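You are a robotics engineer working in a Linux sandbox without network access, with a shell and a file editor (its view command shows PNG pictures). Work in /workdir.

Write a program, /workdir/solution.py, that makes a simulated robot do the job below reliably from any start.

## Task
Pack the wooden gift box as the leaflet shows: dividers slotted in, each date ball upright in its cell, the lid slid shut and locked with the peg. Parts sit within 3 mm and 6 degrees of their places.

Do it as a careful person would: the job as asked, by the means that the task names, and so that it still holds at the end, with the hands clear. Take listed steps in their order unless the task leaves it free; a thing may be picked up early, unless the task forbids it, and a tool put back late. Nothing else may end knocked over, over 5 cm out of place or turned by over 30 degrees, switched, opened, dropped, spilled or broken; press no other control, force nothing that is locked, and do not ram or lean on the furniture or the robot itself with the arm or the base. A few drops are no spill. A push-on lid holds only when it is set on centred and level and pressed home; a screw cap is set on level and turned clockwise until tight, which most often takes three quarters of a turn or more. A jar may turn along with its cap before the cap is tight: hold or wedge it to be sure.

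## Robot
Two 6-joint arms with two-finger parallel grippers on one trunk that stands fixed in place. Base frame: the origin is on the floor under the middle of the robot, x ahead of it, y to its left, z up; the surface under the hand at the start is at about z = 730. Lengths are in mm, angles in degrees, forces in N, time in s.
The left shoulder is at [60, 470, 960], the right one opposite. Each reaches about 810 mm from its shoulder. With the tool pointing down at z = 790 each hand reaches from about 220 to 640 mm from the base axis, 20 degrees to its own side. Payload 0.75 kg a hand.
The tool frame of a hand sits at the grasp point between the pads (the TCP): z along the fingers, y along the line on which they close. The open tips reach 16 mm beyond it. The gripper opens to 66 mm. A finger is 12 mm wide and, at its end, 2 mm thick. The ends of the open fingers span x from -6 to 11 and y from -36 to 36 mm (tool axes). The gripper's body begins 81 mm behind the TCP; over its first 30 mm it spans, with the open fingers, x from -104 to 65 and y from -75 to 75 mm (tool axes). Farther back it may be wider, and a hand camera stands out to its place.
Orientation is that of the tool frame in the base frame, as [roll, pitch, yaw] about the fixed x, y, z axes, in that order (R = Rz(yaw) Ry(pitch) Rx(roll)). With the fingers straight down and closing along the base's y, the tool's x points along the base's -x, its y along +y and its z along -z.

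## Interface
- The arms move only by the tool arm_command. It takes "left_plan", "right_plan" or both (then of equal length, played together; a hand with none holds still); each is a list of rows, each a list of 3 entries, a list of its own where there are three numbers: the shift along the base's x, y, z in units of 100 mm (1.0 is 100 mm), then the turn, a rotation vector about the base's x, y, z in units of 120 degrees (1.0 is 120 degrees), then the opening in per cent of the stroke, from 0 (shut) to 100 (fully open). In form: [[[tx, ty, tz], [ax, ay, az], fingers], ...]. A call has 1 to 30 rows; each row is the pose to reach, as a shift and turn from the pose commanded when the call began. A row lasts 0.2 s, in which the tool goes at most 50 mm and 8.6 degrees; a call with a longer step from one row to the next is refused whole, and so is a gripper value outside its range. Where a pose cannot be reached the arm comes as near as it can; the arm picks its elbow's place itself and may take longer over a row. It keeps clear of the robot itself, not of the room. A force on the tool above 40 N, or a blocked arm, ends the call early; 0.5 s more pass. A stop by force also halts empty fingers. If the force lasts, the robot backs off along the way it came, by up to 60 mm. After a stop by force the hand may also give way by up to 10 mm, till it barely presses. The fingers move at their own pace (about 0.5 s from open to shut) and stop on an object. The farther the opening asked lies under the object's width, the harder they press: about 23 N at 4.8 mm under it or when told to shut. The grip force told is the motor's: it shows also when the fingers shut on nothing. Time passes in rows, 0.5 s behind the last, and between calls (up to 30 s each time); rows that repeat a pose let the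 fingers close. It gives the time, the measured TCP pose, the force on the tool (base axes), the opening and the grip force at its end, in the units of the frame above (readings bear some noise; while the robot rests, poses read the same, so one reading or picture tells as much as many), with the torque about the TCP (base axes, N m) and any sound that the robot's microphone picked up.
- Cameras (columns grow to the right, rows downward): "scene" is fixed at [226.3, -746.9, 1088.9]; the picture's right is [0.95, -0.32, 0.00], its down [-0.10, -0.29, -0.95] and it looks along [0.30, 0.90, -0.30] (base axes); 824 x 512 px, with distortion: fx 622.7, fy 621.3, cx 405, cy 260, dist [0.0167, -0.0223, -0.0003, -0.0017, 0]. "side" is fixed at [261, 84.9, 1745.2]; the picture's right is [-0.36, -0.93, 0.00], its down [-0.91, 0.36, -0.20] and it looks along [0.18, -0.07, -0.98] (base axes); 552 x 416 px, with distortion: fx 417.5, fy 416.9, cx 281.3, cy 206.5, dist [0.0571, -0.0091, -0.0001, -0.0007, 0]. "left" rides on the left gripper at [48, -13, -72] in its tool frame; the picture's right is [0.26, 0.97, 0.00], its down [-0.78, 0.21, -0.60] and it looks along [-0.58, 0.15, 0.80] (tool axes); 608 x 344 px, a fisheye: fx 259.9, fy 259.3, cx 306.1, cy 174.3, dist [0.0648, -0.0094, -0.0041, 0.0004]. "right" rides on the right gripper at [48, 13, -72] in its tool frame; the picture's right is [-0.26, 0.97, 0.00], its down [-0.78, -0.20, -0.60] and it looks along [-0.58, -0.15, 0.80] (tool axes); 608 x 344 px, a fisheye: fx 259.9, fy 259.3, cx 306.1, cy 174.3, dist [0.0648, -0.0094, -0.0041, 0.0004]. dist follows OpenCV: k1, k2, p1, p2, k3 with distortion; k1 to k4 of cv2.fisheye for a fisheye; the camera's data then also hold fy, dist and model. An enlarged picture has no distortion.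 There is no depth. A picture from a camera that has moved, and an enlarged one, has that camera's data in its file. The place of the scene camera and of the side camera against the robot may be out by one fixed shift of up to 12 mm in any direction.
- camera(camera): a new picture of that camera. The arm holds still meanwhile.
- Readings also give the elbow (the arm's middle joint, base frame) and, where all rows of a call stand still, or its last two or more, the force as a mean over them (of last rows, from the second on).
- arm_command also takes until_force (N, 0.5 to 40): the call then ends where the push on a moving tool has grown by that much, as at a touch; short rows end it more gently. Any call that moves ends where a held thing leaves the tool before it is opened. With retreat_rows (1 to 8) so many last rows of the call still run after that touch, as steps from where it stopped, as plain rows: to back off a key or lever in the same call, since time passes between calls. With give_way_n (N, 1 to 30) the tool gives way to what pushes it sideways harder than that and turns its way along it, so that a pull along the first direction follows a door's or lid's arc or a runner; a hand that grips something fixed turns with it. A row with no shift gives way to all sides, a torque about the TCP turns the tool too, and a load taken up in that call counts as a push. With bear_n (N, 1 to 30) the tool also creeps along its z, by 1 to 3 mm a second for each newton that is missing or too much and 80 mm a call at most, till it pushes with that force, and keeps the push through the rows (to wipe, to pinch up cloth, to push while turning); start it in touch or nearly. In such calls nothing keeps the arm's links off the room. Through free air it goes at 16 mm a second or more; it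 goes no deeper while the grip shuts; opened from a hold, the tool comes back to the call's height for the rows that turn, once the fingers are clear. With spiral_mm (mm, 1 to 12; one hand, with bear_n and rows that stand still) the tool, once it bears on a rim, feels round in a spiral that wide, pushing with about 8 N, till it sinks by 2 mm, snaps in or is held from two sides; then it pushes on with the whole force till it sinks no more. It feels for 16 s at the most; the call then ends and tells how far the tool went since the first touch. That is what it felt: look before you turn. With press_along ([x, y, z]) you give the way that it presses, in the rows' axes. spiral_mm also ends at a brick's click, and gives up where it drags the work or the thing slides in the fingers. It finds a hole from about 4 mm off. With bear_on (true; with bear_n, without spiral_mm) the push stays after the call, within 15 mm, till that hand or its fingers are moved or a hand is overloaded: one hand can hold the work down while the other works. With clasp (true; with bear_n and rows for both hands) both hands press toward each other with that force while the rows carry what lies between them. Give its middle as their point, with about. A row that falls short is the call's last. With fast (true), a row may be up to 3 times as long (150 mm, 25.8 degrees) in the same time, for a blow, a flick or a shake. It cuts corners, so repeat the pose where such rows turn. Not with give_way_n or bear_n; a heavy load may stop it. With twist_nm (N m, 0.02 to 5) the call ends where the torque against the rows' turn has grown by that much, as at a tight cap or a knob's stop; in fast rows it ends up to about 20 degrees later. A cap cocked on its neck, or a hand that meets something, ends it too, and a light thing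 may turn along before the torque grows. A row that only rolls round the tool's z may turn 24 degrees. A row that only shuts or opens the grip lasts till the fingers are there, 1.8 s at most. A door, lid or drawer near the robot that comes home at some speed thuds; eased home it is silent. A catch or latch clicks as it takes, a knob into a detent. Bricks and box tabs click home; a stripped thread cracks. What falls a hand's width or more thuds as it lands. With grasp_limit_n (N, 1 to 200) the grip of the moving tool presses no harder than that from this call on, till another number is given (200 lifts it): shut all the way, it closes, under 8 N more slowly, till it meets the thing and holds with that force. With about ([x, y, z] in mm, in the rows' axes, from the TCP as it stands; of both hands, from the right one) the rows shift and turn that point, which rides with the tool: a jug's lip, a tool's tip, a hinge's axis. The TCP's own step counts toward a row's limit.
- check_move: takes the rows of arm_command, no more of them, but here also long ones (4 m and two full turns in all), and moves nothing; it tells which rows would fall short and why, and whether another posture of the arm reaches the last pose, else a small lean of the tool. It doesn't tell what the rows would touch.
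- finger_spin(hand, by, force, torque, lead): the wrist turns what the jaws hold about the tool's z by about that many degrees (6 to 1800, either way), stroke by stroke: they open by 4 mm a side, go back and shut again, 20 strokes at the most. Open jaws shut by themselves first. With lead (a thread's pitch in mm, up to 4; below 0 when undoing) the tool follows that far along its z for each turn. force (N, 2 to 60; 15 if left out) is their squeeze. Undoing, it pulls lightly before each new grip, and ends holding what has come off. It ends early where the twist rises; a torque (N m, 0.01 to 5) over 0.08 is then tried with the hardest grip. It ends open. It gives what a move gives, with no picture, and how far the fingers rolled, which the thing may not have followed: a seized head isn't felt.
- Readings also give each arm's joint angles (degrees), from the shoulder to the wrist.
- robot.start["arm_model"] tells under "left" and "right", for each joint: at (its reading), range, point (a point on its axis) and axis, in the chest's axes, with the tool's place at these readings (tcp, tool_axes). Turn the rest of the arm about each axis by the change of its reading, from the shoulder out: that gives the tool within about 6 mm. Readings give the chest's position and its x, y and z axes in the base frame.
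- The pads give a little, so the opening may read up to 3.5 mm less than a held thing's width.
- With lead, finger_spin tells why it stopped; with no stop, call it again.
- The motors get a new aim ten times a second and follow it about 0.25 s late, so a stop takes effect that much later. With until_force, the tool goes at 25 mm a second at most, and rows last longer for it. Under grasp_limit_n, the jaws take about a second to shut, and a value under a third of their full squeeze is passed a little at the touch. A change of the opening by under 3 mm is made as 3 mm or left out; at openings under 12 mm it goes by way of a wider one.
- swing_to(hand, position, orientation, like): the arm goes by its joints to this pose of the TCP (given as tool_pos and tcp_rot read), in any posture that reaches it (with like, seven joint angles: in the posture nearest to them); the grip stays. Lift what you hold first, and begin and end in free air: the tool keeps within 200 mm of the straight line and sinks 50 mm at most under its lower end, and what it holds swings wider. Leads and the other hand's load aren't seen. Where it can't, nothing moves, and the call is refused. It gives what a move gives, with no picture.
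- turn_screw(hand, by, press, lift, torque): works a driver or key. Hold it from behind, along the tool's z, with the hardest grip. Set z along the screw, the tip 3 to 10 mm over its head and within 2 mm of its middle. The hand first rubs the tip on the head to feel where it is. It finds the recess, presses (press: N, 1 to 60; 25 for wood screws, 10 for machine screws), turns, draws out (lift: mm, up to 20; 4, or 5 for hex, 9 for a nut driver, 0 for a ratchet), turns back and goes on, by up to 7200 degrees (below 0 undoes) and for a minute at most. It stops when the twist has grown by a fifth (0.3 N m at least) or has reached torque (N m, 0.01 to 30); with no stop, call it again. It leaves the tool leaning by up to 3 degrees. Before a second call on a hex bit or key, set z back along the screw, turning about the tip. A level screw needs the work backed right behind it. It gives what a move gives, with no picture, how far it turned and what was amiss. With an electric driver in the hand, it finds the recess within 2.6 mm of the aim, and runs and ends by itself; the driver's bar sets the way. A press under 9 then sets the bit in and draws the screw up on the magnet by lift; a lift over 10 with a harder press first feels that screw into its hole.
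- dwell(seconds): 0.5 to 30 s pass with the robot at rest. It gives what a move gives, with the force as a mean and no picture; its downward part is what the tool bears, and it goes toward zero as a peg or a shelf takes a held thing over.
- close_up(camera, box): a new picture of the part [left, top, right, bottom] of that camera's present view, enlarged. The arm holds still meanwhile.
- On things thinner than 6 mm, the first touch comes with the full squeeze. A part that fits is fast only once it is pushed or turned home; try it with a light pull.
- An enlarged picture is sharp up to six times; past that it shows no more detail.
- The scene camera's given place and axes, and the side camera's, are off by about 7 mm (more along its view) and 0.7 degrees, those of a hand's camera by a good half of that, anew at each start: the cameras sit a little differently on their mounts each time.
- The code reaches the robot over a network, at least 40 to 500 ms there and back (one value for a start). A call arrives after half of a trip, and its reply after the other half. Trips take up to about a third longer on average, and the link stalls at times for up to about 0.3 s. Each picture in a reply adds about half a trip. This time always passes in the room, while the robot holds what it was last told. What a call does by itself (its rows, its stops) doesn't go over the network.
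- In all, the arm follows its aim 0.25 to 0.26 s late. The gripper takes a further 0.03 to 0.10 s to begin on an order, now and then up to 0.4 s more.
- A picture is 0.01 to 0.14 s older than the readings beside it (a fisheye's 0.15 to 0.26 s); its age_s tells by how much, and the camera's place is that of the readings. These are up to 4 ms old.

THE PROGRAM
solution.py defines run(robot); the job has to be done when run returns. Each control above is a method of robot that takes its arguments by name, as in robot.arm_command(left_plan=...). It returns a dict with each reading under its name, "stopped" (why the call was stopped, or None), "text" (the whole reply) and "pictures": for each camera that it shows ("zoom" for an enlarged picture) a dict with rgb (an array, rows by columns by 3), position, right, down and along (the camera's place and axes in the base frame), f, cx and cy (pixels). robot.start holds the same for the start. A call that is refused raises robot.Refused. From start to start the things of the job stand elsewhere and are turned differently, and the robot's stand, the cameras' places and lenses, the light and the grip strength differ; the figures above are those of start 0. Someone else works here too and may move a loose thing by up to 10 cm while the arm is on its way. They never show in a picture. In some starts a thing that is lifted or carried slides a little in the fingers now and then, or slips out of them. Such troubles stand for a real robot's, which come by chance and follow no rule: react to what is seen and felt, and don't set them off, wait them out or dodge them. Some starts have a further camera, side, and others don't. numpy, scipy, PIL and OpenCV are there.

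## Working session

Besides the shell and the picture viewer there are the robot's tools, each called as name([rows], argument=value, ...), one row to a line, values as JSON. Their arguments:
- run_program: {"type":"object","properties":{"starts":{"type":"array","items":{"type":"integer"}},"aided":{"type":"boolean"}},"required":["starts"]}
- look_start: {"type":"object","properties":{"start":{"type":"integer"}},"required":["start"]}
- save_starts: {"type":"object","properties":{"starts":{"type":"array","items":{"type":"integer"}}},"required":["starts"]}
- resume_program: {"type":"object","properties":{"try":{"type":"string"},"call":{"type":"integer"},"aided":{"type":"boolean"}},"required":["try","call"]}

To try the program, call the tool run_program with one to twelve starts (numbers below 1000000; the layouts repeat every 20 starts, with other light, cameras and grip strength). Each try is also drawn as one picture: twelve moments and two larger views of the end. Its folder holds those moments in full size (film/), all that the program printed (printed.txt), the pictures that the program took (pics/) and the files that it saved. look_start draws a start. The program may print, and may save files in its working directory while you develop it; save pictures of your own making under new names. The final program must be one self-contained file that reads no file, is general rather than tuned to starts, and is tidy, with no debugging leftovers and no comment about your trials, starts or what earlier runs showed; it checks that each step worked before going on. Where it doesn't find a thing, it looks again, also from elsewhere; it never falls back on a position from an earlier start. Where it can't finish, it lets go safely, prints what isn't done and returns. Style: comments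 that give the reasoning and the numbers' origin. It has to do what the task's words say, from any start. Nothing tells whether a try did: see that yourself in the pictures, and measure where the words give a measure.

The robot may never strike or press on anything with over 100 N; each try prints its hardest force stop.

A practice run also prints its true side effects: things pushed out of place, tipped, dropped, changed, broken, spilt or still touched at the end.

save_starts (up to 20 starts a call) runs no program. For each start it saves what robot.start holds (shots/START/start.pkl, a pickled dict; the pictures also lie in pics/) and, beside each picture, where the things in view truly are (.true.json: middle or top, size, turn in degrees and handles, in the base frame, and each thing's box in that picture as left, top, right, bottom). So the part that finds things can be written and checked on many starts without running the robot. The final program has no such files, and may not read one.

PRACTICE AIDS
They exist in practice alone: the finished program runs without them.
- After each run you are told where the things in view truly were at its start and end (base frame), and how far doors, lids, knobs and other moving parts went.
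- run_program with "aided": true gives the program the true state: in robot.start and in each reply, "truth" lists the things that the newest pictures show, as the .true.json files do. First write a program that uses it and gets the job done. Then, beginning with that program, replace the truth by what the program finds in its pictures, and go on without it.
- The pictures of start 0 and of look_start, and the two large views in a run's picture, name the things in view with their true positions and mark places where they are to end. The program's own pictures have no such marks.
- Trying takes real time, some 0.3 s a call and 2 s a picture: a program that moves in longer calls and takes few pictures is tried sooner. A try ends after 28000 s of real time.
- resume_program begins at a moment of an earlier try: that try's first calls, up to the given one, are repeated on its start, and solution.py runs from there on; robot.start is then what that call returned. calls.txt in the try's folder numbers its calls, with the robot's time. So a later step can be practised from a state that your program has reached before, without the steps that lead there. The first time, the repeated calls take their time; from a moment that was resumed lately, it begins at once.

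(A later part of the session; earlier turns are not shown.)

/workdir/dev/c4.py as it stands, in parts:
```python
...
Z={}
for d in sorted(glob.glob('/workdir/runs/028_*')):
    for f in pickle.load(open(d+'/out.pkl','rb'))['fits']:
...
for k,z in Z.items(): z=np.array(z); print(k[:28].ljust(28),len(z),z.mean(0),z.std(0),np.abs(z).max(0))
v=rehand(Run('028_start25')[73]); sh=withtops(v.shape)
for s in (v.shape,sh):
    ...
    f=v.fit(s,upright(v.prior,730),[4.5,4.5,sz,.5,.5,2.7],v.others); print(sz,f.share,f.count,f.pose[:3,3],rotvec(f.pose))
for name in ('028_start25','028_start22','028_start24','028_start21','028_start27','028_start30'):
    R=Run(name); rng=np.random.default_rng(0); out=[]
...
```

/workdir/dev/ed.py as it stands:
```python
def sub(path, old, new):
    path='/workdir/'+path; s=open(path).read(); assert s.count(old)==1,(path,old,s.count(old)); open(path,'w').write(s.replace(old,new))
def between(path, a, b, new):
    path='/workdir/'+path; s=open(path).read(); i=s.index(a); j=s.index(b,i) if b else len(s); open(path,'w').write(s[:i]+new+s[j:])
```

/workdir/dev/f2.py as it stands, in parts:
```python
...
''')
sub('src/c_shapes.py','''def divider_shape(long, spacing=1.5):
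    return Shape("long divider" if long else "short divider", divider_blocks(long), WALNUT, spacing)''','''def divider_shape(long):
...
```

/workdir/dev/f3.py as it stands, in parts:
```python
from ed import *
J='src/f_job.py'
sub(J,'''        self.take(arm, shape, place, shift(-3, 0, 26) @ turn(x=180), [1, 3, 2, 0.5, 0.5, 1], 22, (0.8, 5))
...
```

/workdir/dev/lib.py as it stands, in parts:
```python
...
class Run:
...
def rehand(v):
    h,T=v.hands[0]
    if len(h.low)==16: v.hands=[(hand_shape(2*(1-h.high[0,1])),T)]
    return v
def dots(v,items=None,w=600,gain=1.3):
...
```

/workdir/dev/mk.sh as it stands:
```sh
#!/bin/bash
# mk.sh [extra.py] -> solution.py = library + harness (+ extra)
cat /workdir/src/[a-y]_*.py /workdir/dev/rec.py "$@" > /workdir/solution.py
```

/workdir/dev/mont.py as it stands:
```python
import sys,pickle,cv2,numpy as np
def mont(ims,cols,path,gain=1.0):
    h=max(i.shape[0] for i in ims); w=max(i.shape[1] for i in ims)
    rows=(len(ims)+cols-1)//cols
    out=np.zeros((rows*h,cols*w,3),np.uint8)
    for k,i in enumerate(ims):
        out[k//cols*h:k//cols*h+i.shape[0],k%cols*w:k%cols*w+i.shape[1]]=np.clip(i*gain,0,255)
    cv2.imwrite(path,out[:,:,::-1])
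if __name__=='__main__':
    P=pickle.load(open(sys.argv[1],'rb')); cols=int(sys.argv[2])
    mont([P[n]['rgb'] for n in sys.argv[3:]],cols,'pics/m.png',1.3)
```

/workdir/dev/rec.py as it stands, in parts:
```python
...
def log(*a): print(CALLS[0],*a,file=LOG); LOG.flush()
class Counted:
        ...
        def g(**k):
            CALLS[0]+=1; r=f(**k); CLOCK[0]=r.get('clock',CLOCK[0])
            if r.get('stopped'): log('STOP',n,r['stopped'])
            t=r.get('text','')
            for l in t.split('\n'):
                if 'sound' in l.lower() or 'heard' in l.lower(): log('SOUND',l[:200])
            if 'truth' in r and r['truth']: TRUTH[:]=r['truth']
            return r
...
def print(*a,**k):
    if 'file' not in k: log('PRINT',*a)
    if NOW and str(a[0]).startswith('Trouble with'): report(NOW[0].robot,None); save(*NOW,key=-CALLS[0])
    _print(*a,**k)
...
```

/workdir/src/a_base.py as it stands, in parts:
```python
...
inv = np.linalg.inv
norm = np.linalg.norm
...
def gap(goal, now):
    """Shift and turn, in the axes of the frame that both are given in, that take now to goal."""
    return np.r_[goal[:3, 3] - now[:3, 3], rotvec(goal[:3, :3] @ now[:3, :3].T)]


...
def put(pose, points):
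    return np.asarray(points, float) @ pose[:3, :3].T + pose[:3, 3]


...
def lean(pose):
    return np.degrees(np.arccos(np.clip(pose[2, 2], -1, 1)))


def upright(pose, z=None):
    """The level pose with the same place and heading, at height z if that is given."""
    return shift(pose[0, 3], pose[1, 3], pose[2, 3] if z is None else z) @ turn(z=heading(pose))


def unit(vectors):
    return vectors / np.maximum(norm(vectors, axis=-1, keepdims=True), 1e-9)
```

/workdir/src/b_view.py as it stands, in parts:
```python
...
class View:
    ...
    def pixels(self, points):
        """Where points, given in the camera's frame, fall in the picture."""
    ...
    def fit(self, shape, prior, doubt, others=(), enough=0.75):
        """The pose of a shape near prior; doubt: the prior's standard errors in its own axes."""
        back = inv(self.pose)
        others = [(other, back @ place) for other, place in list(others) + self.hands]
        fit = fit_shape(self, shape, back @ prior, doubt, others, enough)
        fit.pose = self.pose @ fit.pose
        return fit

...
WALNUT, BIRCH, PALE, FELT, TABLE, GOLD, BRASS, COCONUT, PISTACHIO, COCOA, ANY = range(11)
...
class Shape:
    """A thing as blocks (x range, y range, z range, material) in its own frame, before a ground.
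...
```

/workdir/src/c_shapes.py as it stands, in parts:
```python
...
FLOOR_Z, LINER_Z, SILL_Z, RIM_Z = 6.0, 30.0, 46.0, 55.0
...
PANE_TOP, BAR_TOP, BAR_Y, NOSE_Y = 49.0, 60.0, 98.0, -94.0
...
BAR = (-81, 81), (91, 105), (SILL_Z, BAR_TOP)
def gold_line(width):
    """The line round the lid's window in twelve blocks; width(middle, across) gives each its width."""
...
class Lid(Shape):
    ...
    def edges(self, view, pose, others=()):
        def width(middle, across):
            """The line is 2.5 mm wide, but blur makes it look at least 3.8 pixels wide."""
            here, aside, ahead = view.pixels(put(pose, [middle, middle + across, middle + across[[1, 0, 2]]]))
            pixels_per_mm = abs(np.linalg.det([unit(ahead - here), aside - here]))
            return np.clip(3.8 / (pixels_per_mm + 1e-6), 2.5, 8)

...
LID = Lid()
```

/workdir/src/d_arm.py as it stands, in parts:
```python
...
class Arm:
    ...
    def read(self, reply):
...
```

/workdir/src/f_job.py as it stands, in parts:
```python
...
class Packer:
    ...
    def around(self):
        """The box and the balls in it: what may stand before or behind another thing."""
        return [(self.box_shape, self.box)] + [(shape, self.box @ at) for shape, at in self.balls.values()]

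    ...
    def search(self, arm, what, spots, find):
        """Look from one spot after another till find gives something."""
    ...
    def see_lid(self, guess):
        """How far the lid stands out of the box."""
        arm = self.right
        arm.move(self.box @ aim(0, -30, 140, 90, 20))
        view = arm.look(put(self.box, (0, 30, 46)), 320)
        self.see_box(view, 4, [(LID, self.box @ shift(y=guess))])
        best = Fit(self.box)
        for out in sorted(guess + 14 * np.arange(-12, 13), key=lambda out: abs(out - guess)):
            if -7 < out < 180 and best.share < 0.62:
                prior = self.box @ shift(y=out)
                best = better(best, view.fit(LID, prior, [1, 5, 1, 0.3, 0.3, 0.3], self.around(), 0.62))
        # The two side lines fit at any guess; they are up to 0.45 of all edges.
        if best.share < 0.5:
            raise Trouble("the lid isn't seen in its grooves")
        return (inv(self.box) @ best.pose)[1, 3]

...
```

```bash
cd /workdir/dev && cat > b6.py <<'E'
import sys,glob,re
for d in sorted(glob.glob('/workdir/runs/%s_*'%sys.argv[1])):
    L=open(d+'/log.txt').read().split('\n'); out=[]
    for i,l in enumerate(L):
        if re.search(r'move l move<drop_divider',l) and 'line_up' in L[i+1]:
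            m=[x for x in L[i+1:i+3] if ' box ' in x][-1]; v=re.search(r'\[(.*?)\]',m).group(1).split()
            before=[x for x in L[:i] if 'divider 0.' in x or 'divider 1.' in x][-1]; bb=[x for x in L[:i] if ' box ' in x][-1]
            z=float(before[:-1].split()[-1])-float(bb[:-1].split()[-1])
            j=next(k for k in range(i,len(L)) if 'seat_div' in L[k] or 'PRINT' in L[k])
            out.append('%s %s,%s,%s z%.0f n%d g%d'%(before.split()[3][0],v[0],v[1],v[5],z,sum('line_up' in x and 'divider' in x and '#' in x for x in L[i:j]),sum('grip left 0' in x for x in L[i:j])))
    print(d[-7:],' | '.join(out))
E
python3 b6.py 029; python3 a24.py 029 | head -2; grep "see_lid" ../runs/029_start24/log.txt | cut -c1-130 | head; cat > c1.py <<'E'
from lib import *
R=Run('029_start24'); ks=[i for i,d in enumerate(R.fits) if d['by'].startswith('see_lid') and d['call']==435]
mont([dots(R[k],w=700) for k in ks[:2]],2,'/workdir/pics/m.png')
E
python3 c1.py
```

```text
start24 l 0.3,0.4,0. z33 n1 g1 | l 0.4,0.2,0.1 z33 n3 g1 | s 0.2,-0.3,0.3 z34 n2 g1 | s 0.3,-0.3,-0.1 z33 n4 g1
start25 l 0.1,0.5,-0. z32 n1 g1 | l 0.2,-0.,-0.3 z34 n5 g1 | s 1.4,-0.2,0.2 z32 n7 g1 | s -0.1,0.3,-0.1 z31 n1 g1
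_start24 worst true 2.1
_start25 worst true 1.3
423   move r move<see_lid [377.8  -1.3 869.5] by 23.3 miss [-0.9 -2.6 -1.9] F [-3.  -5.5 -2.9]
424 #301 see_lid<shut_lid box 0.82 1456 [-0.5 -0.9 -0.8  0.1  0.3  0. ] @ [375.8  27.9 729.2]
424 #302 see_lid<shut_lid lid 0.71 337 [ 0.5 -1.8 -1.7 -0.7 -0.1  0. ] @ [373.5 161.1 727.7]
434   move r move<see_lid [377.3  -2.3 869.1] by 87.3 miss [2.1 1.7 1.1] F [5.9 8.1 0.4]
435 #303 see_lid<shut_lid box 0.85 1452 [ 1.6 -1.5 -0.4 -0.2  0.2 -0.3] @ [377.5  26.4 729.6]
435 #304 see_lid<shut_lid lid 0.53 288 [-0.4 -0.1 -0.2 -0.  -0.1  0.1] @ [377.1  26.3 729.3]
435 #305 see_lid<shut_lid lid 0.42 241 [ 0.2 -2.7  0.9  0.2 -0.3 -0.1] @ [377.5  37.8 730.5]
435 #306 see_lid<shut_lid lid 0.37 216 [-0.5 -3.8 -0.2 -0.1  0.1  0.1] @ [376.6  50.7 729.3]
435 #307 see_lid<shut_lid lid 0.32 235 [-0.5 -2.5 -0.2 -0.   0.1  0.1] @ [376.3  66.  729.2]
435 #308 see_lid<shut_lid lid 0.24 134 [ 0.2 -1.2  1.3  0.2  0.1 -0. ] @ [376.8  81.3 730.7]
```

View /workdir/pics/m.png

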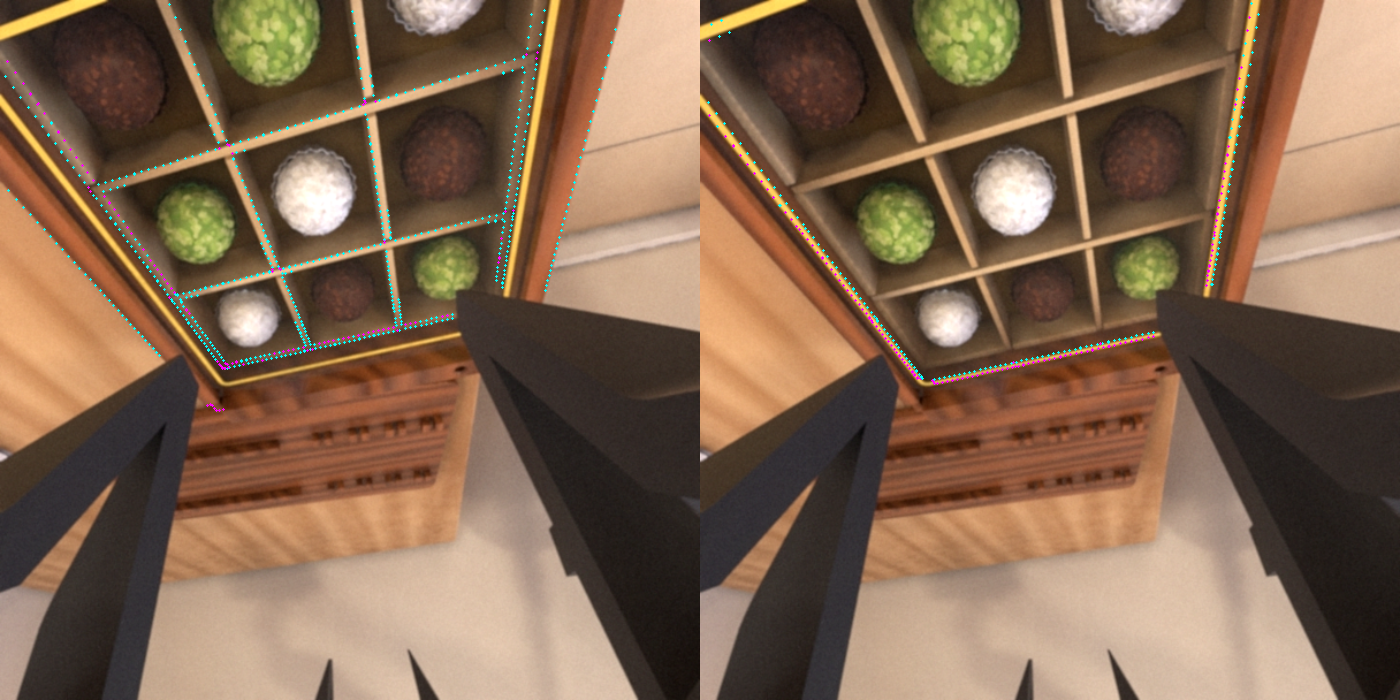

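```bash
cd /workdir/dev && cat > c5.py <<'E'
from lib import *
class Lid2(Lid):
    def __init__(self,f): super().__init__(); self.f=f
    def edges(self, view, pose, others=()):
        def width(middle, across):
            here, aside, ahead = view.pixels(put(pose, [middle, middle + across, middle + across[[1, 0, 2]]]))
            return min(self.f(1/(abs(np.linalg.det([unit(ahead - here), aside - here]))+1e-6)),8)
        return Shape(self.name, [(*BAR, ANY)] + gold_line(width), WALNUT).edges(view, pose, others)
L=[LID]+[Lid2(f) for f in (lambda p:np.hypot(2.2,3.5*p),lambda p:np.hypot(2.4,4*p),lambda p:max(2.2+1.5*p,4*p),lambda p:2+2.5*p)]; D={}; E={}
for d in sorted(glob.glob('/workdir/runs/028_*')+glob.glob('/workdir/runs/029_*')):
    if '028_start25' in d: continue
    R=Run(d.split('/')[-1]); seen={}
    last=max(k for k,f in enumerate(R.fits) if f['by']=='measure<steer')
    for k,f in enumerate(R.fits):
        if f['shape'][1].get('name')=='box': box=f['fit']
        if f['shape'][1].get('name')=='lid' and f['share']>.45:
            by=f['by']; seen[by]=seen.get(by,0)+1
            if k==last: by='laststeer'; seen[by]=1
            if seen[by]>(2 if by.startswith(('see_lid','take<')) else 1): continue
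            v=rehand(R[k]); fs=[v.fit(s,v.prior,v.doubt,v.others) for s in L]
            D.setdefault(by+str(seen[by]),[]).append([[g.share,g.count,norm(gap(g.pose,fs[0].pose)[:3]),lean(g.pose)] for g in fs])
            if by.startswith(('see_lid','laststeer')) and '8_start24' not in d: E.setdefault(by+str(seen[by]),[]).append([np.r_[put(inv(box)@g.pose,(0,NOSE_Y,SILL_Z))-(0,NOSE_Y,SILL_Z)] for g in fs])
for k,a in D.items():
    a=np.array(a); print(k[:22].ljust(22),'share',a[...,0].mean(0),'min',a[...,0].min(0),'d',a[...,2].mean(0)[1:].round(1))
for k,a in E.items(): print(k,np.c_[np.mean(a,0),np.std(a,0)].round(1).tolist())
E
python3 c5.py
```

```text
find_lid<find1         share [0.93 0.94 0.94 0.94 0.94] min [0.9  0.93 0.93 0.93 0.93] d [0.1 0.3 0.  0.2]
take<take_lid1         share [0.87 0.84 0.91 0.92 0.87] min [0.74 0.71 0.46 0.61 0.44] d [1.5 3.4 2.7 4.3]
take<take_lid2         share [0.93 0.8  0.93 0.94 0.92] min [0.61 0.56 0.52 0.51 0.44] d [0.4 0.2 0.1 0.3]
take_lid<enter_lid1    share [0.83 0.84 0.81 0.85 0.83] min [0.65 0.68 0.68 0.7  0.69] d [0.3 0.6 0.6 0.9]
measure<enter_lid1     share [0.88 0.89 0.82 0.89 0.81] min [0.76 0.8  0.76 0.8  0.75] d [1.  1.3 1.  1.4]
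measure<steer1         share [0.8  0.88 0.86 0.86 0.85] min [0.66 0.79 0.82 0.75 0.81] d [0.2 0.6 0.2 0.8]
laststeer1             share [0.73 0.8  0.8  0.8  0.8 ] min [0.64 0.73 0.76 0.76 0.77] d [0.5 0.5 0.5 0.7]
see_lid<shut_lid1      share [0.75 0.83 0.85 0.81 0.85] min [0.69 0.78 0.81 0.74 0.82] d [0.9 0.9 0.8 0.9]
see_lid<shut_lid2      share [0.73 0.77 0.85 0.67 0.91] min [0.53 0.64 0.74 0.57 0.81] d [0.7 0.7 0.7 0.8]
look<lock1             share [0.75 0.82 0.86 0.82 0.84] min [0.67 0.75 0.78 0.74 0.74] d [0.6 0.7 0.5 0.8]
look<measure1          share [0.72 0.8  0.84 0.78 0.83] min [0.67 0.72 0.78 0.71 0.76] d [0.4 0.7 0.4 0.7]
laststeer1 [[-0.1, 135.5, 0.8, 0.8, 1.0, 0.5], [-0.2, 135.4, 0.7, 0.3, 1.1, 0.4], [0.1, 135.4, 0.5, 0.4, 1.1, 0.4], [-0.1, 135.4, 0.6, 0.3, 1.1, 0.4], [0.0, 135.2, 0.6, 0.4, 1.1, 0.5]]
see_lid<shut_lid1 [[0.3, 134.6, -0.0, 0.3, 0.8, 0.7], [0.2, 135.5, 0.8, 0.4, 1.0, 0.6], [0.1, 135.3, 1.0, 0.4, 1.1, 0.5], [0.2, 135.6, 0.8, 0.4, 1.0, 0.6], [-0.0, 135.3, 1.0, 0.4, 1.2, 0.6]]
see_lid<shut_lid2 [[-0.2, -0.4, 0.2, 0.3, 0.6, 0.6], [-0.4, -0.1, -0.1, 0.3, 0.3, 0.2], [0.1, -0.2, -0.2, 0.3, 0.3, 0.3], [0.0, -0.3, -0.3, 0.3, 0.3, 0.4], [0.2, -0.1, -0.2, 0.3, 0.2, 0.3]]
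```

```bash
cd /workdir/dev && python3 - <<'E'
from ed import *
between('src/c_shapes.py','            """The line is 2.5 mm wide','\n        return Shape(self.name','''            """The line is 2.4 mm wide; the picture's blur, of about 4 pixels, adds in quadrature."""
            here, aside, ahead = view.pixels(put(pose, [middle, middle + across, middle + across[[1, 0, 2]]]))
            pixels_per_mm = abs(np.linalg.det([unit(ahead - here), aside - here]))
            return np.hypot(2.4, 4 / max(pixels_per_mm, 0.5))
''')
E
cat > c6.py <<'E'
from lib import *
ims=[]
for d in sorted(glob.glob('/workdir/runs/028_*')+glob.glob('/workdir/runs/029_*')):
    if '028_start25' in d: continue
    R=Run(d.split('/')[-1]); k=[i for i,f in enumerate(R.fits) if f['by']=='find_lid<find'][0]; v=rehand(R[k]); p=upright(v.fit(LID,v.prior,v.doubt).pose); out=[]
    for k in [i for i,f in enumerate(R.fits) if f['by']=='take<take_lid'][:2]:
        v=rehand(R[k]); f=v.fit(LID,p,v.doubt); out.append('%.2f %d %s'%(f.share,f.count,gap(f.pose,p).round(1))); p=f.pose
        if d[-2:] in ('23','30'): ims.append(dots(v,[(LID,p)],380))
    print(d[-2:],*out)
mont(ims,4,'/workdir/pics/m.png')
E
python3 c6.py
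```

```text
21 0.96 197 [-0.9  1.2 -0.3 -0.1  0.3  0. ] 1.00 64 [-0.   0.2  0.4  0.   0.  -0. ]
22 0.96 201 [-1.3 -1.  -1.3 -0.1  0.3 -0.1] 0.95 96 [-0.4  0.1  0.2  0.  -0.  -0.1]
23 0.95 203 [-1.1  0.3 -0.6 -0.1  0.3 -0.2] 0.93 81 [-0.2 -0.4  0.1  0.  -0.  -0.1]
24 0.96 197 [ 1.  -0.6 -0.8 -0.   0.3 -0.1] 1.00 70 [-0.3  0.2  0.3  0.   0.   0. ]
26 0.94 201 [-0.4  0.7 -0.1 -0.   0.3  0. ] 0.89 73 [-0.2  0.   0.4  0.1  0.   0.1]
27 0.96 203 [-0.4  0.3 -0.5 -0.   0.3  0. ] 1.00 76 [-0.2 -0.2  0.4  0.1  0.  -0. ]
28 0.93 207 [-0.7 -0.2 -1.  -0.   0.3  0.1] 0.94 97 [-0.   0.2  0.1  0.  -0.  -0.2]
29 0.96 199 [-1.1 -1.3 -1.5 -0.1  0.3 -0.1] 1.00 69 [-0.3 -0.   0.3  0.   0.  -0.1]
30 0.93 191 [-0.6 -0.2  0.3  0.1  0.3  0.1] 0.97 66 [-0.3  0.3  0.5  0.   0.   0. ]
31 0.96 199 [-0.4 -0.1 -1.1 -0.1  0.2  0. ] 0.99 73 [-0.2  0.3  0.3  0.   0.  -0. ]
32 0.95 177 [ 0.2 -0.5 -0.9 -0.1  0.1  0. ] 1.00 88 [-0.   0.3  0.1  0.  -0.  -0.1]
24 0.96 197 [ 1.  -0.9 -0.4  0.   0.3 -0. ] 1.00 68 [-0.3  0.1  0.3  0.  -0.  -0.1]
25 0.91 187 [ 1.1 -2.1 -1.3 -0.1  0.3 -0. ] 0.95 77 [-0.   0.3  0.2  0.  -0.  -0.1]
```

View /workdir/pics/m.png

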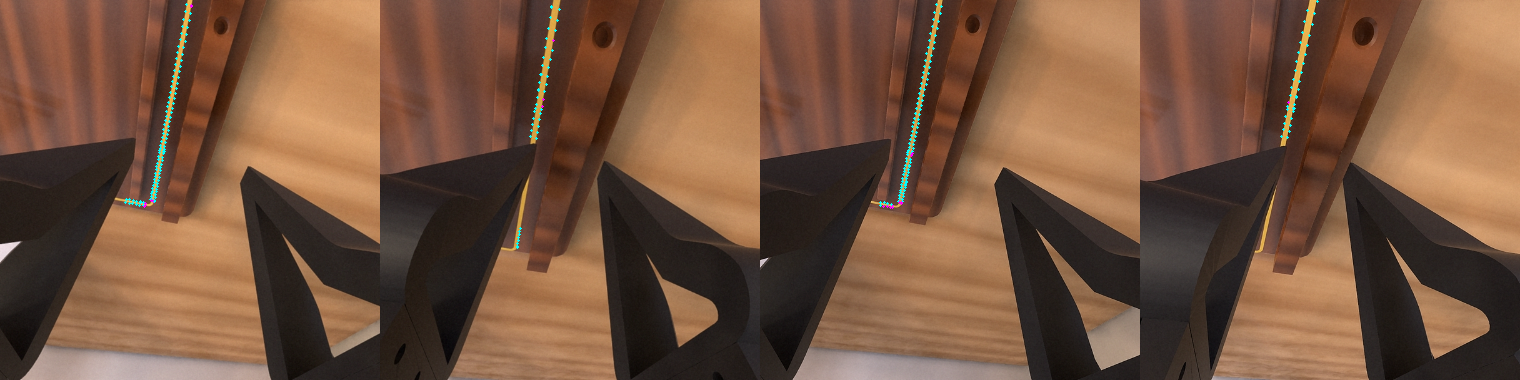

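```bash
cd /workdir/dev && python3 - <<'E'
from ed import *
f='src/f_job.py'
sub(f,'best.share < 0.62:','best.share < 0.65:'); sub(f,'self.around(), 0.62))','self.around(), 0.65))'); sub(f,'if best.share < 0.5:','if best.share < 0.55:')
E
grep -B6 -A1 "PRINT" ../runs/028_start29/log.txt | cut -c1-150; grep -A1 PRINT ../runs/028_start29/log.txt | grep -o "('coconut[^)]*)"; ./mk.sh; rm -rf ../old/src_v4; cp -r ../src ../old/src_v4
```

```text
196 #133 find_round<find coconut_ball 0.91 92 [ 2.8 -0.5 -1.   0.  -0.   0. ] @ [ 437.3 -143.5  739. ]
196 #134 find_round<find coconut_ball 0.24 25 [ 5.  -0.7  0.5 -0.   0.   0. ] @ [ 724.5 -209.7  740.5]
196 #135 find_round<find coconut_ball 0.12 12 [ 0.9 -0.8  0.1  0.   0.   0. ] @ [ 714.4 -173.8  740.1]
197   move r move<take [ 439.8 -287.1  812.5] by 110.1 miss [ 1.1 -0.6  1.6] F [ 0.9  0.6 -2.3]
198 #136 take<take_ball coconut_ball 0.00 0 [-0.  0.  0. -0. -0. -0.] @ [ 440.8 -284.6  740.1]
198 #137 take<take_ball coconut_ball 0.08 6 [16.5  2.3 15.2 -0.   0.   0. ] @ [ 457.4 -283.4  755.4]
198 PRINT Trouble with a coconut ball: the coconut ball isn't seen where it should be.
199 TRUTHS [('wooden gift box', [378.0, 33.0, 757.0], -91.0, 0), ('long divider', [405.0, 30.0, 748.0], -91.0, 0), ('short divider', [379.0, 60.0, 748
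('coconut date ball', [438.0, -146.0, 756.0], -88.0, 0)
('coconut date ball', [440.0, -216.0, 756.0], -88.0, 0)
('coconut date ball', [393.0, -250.0, 756.0], -87.0, 0)
```

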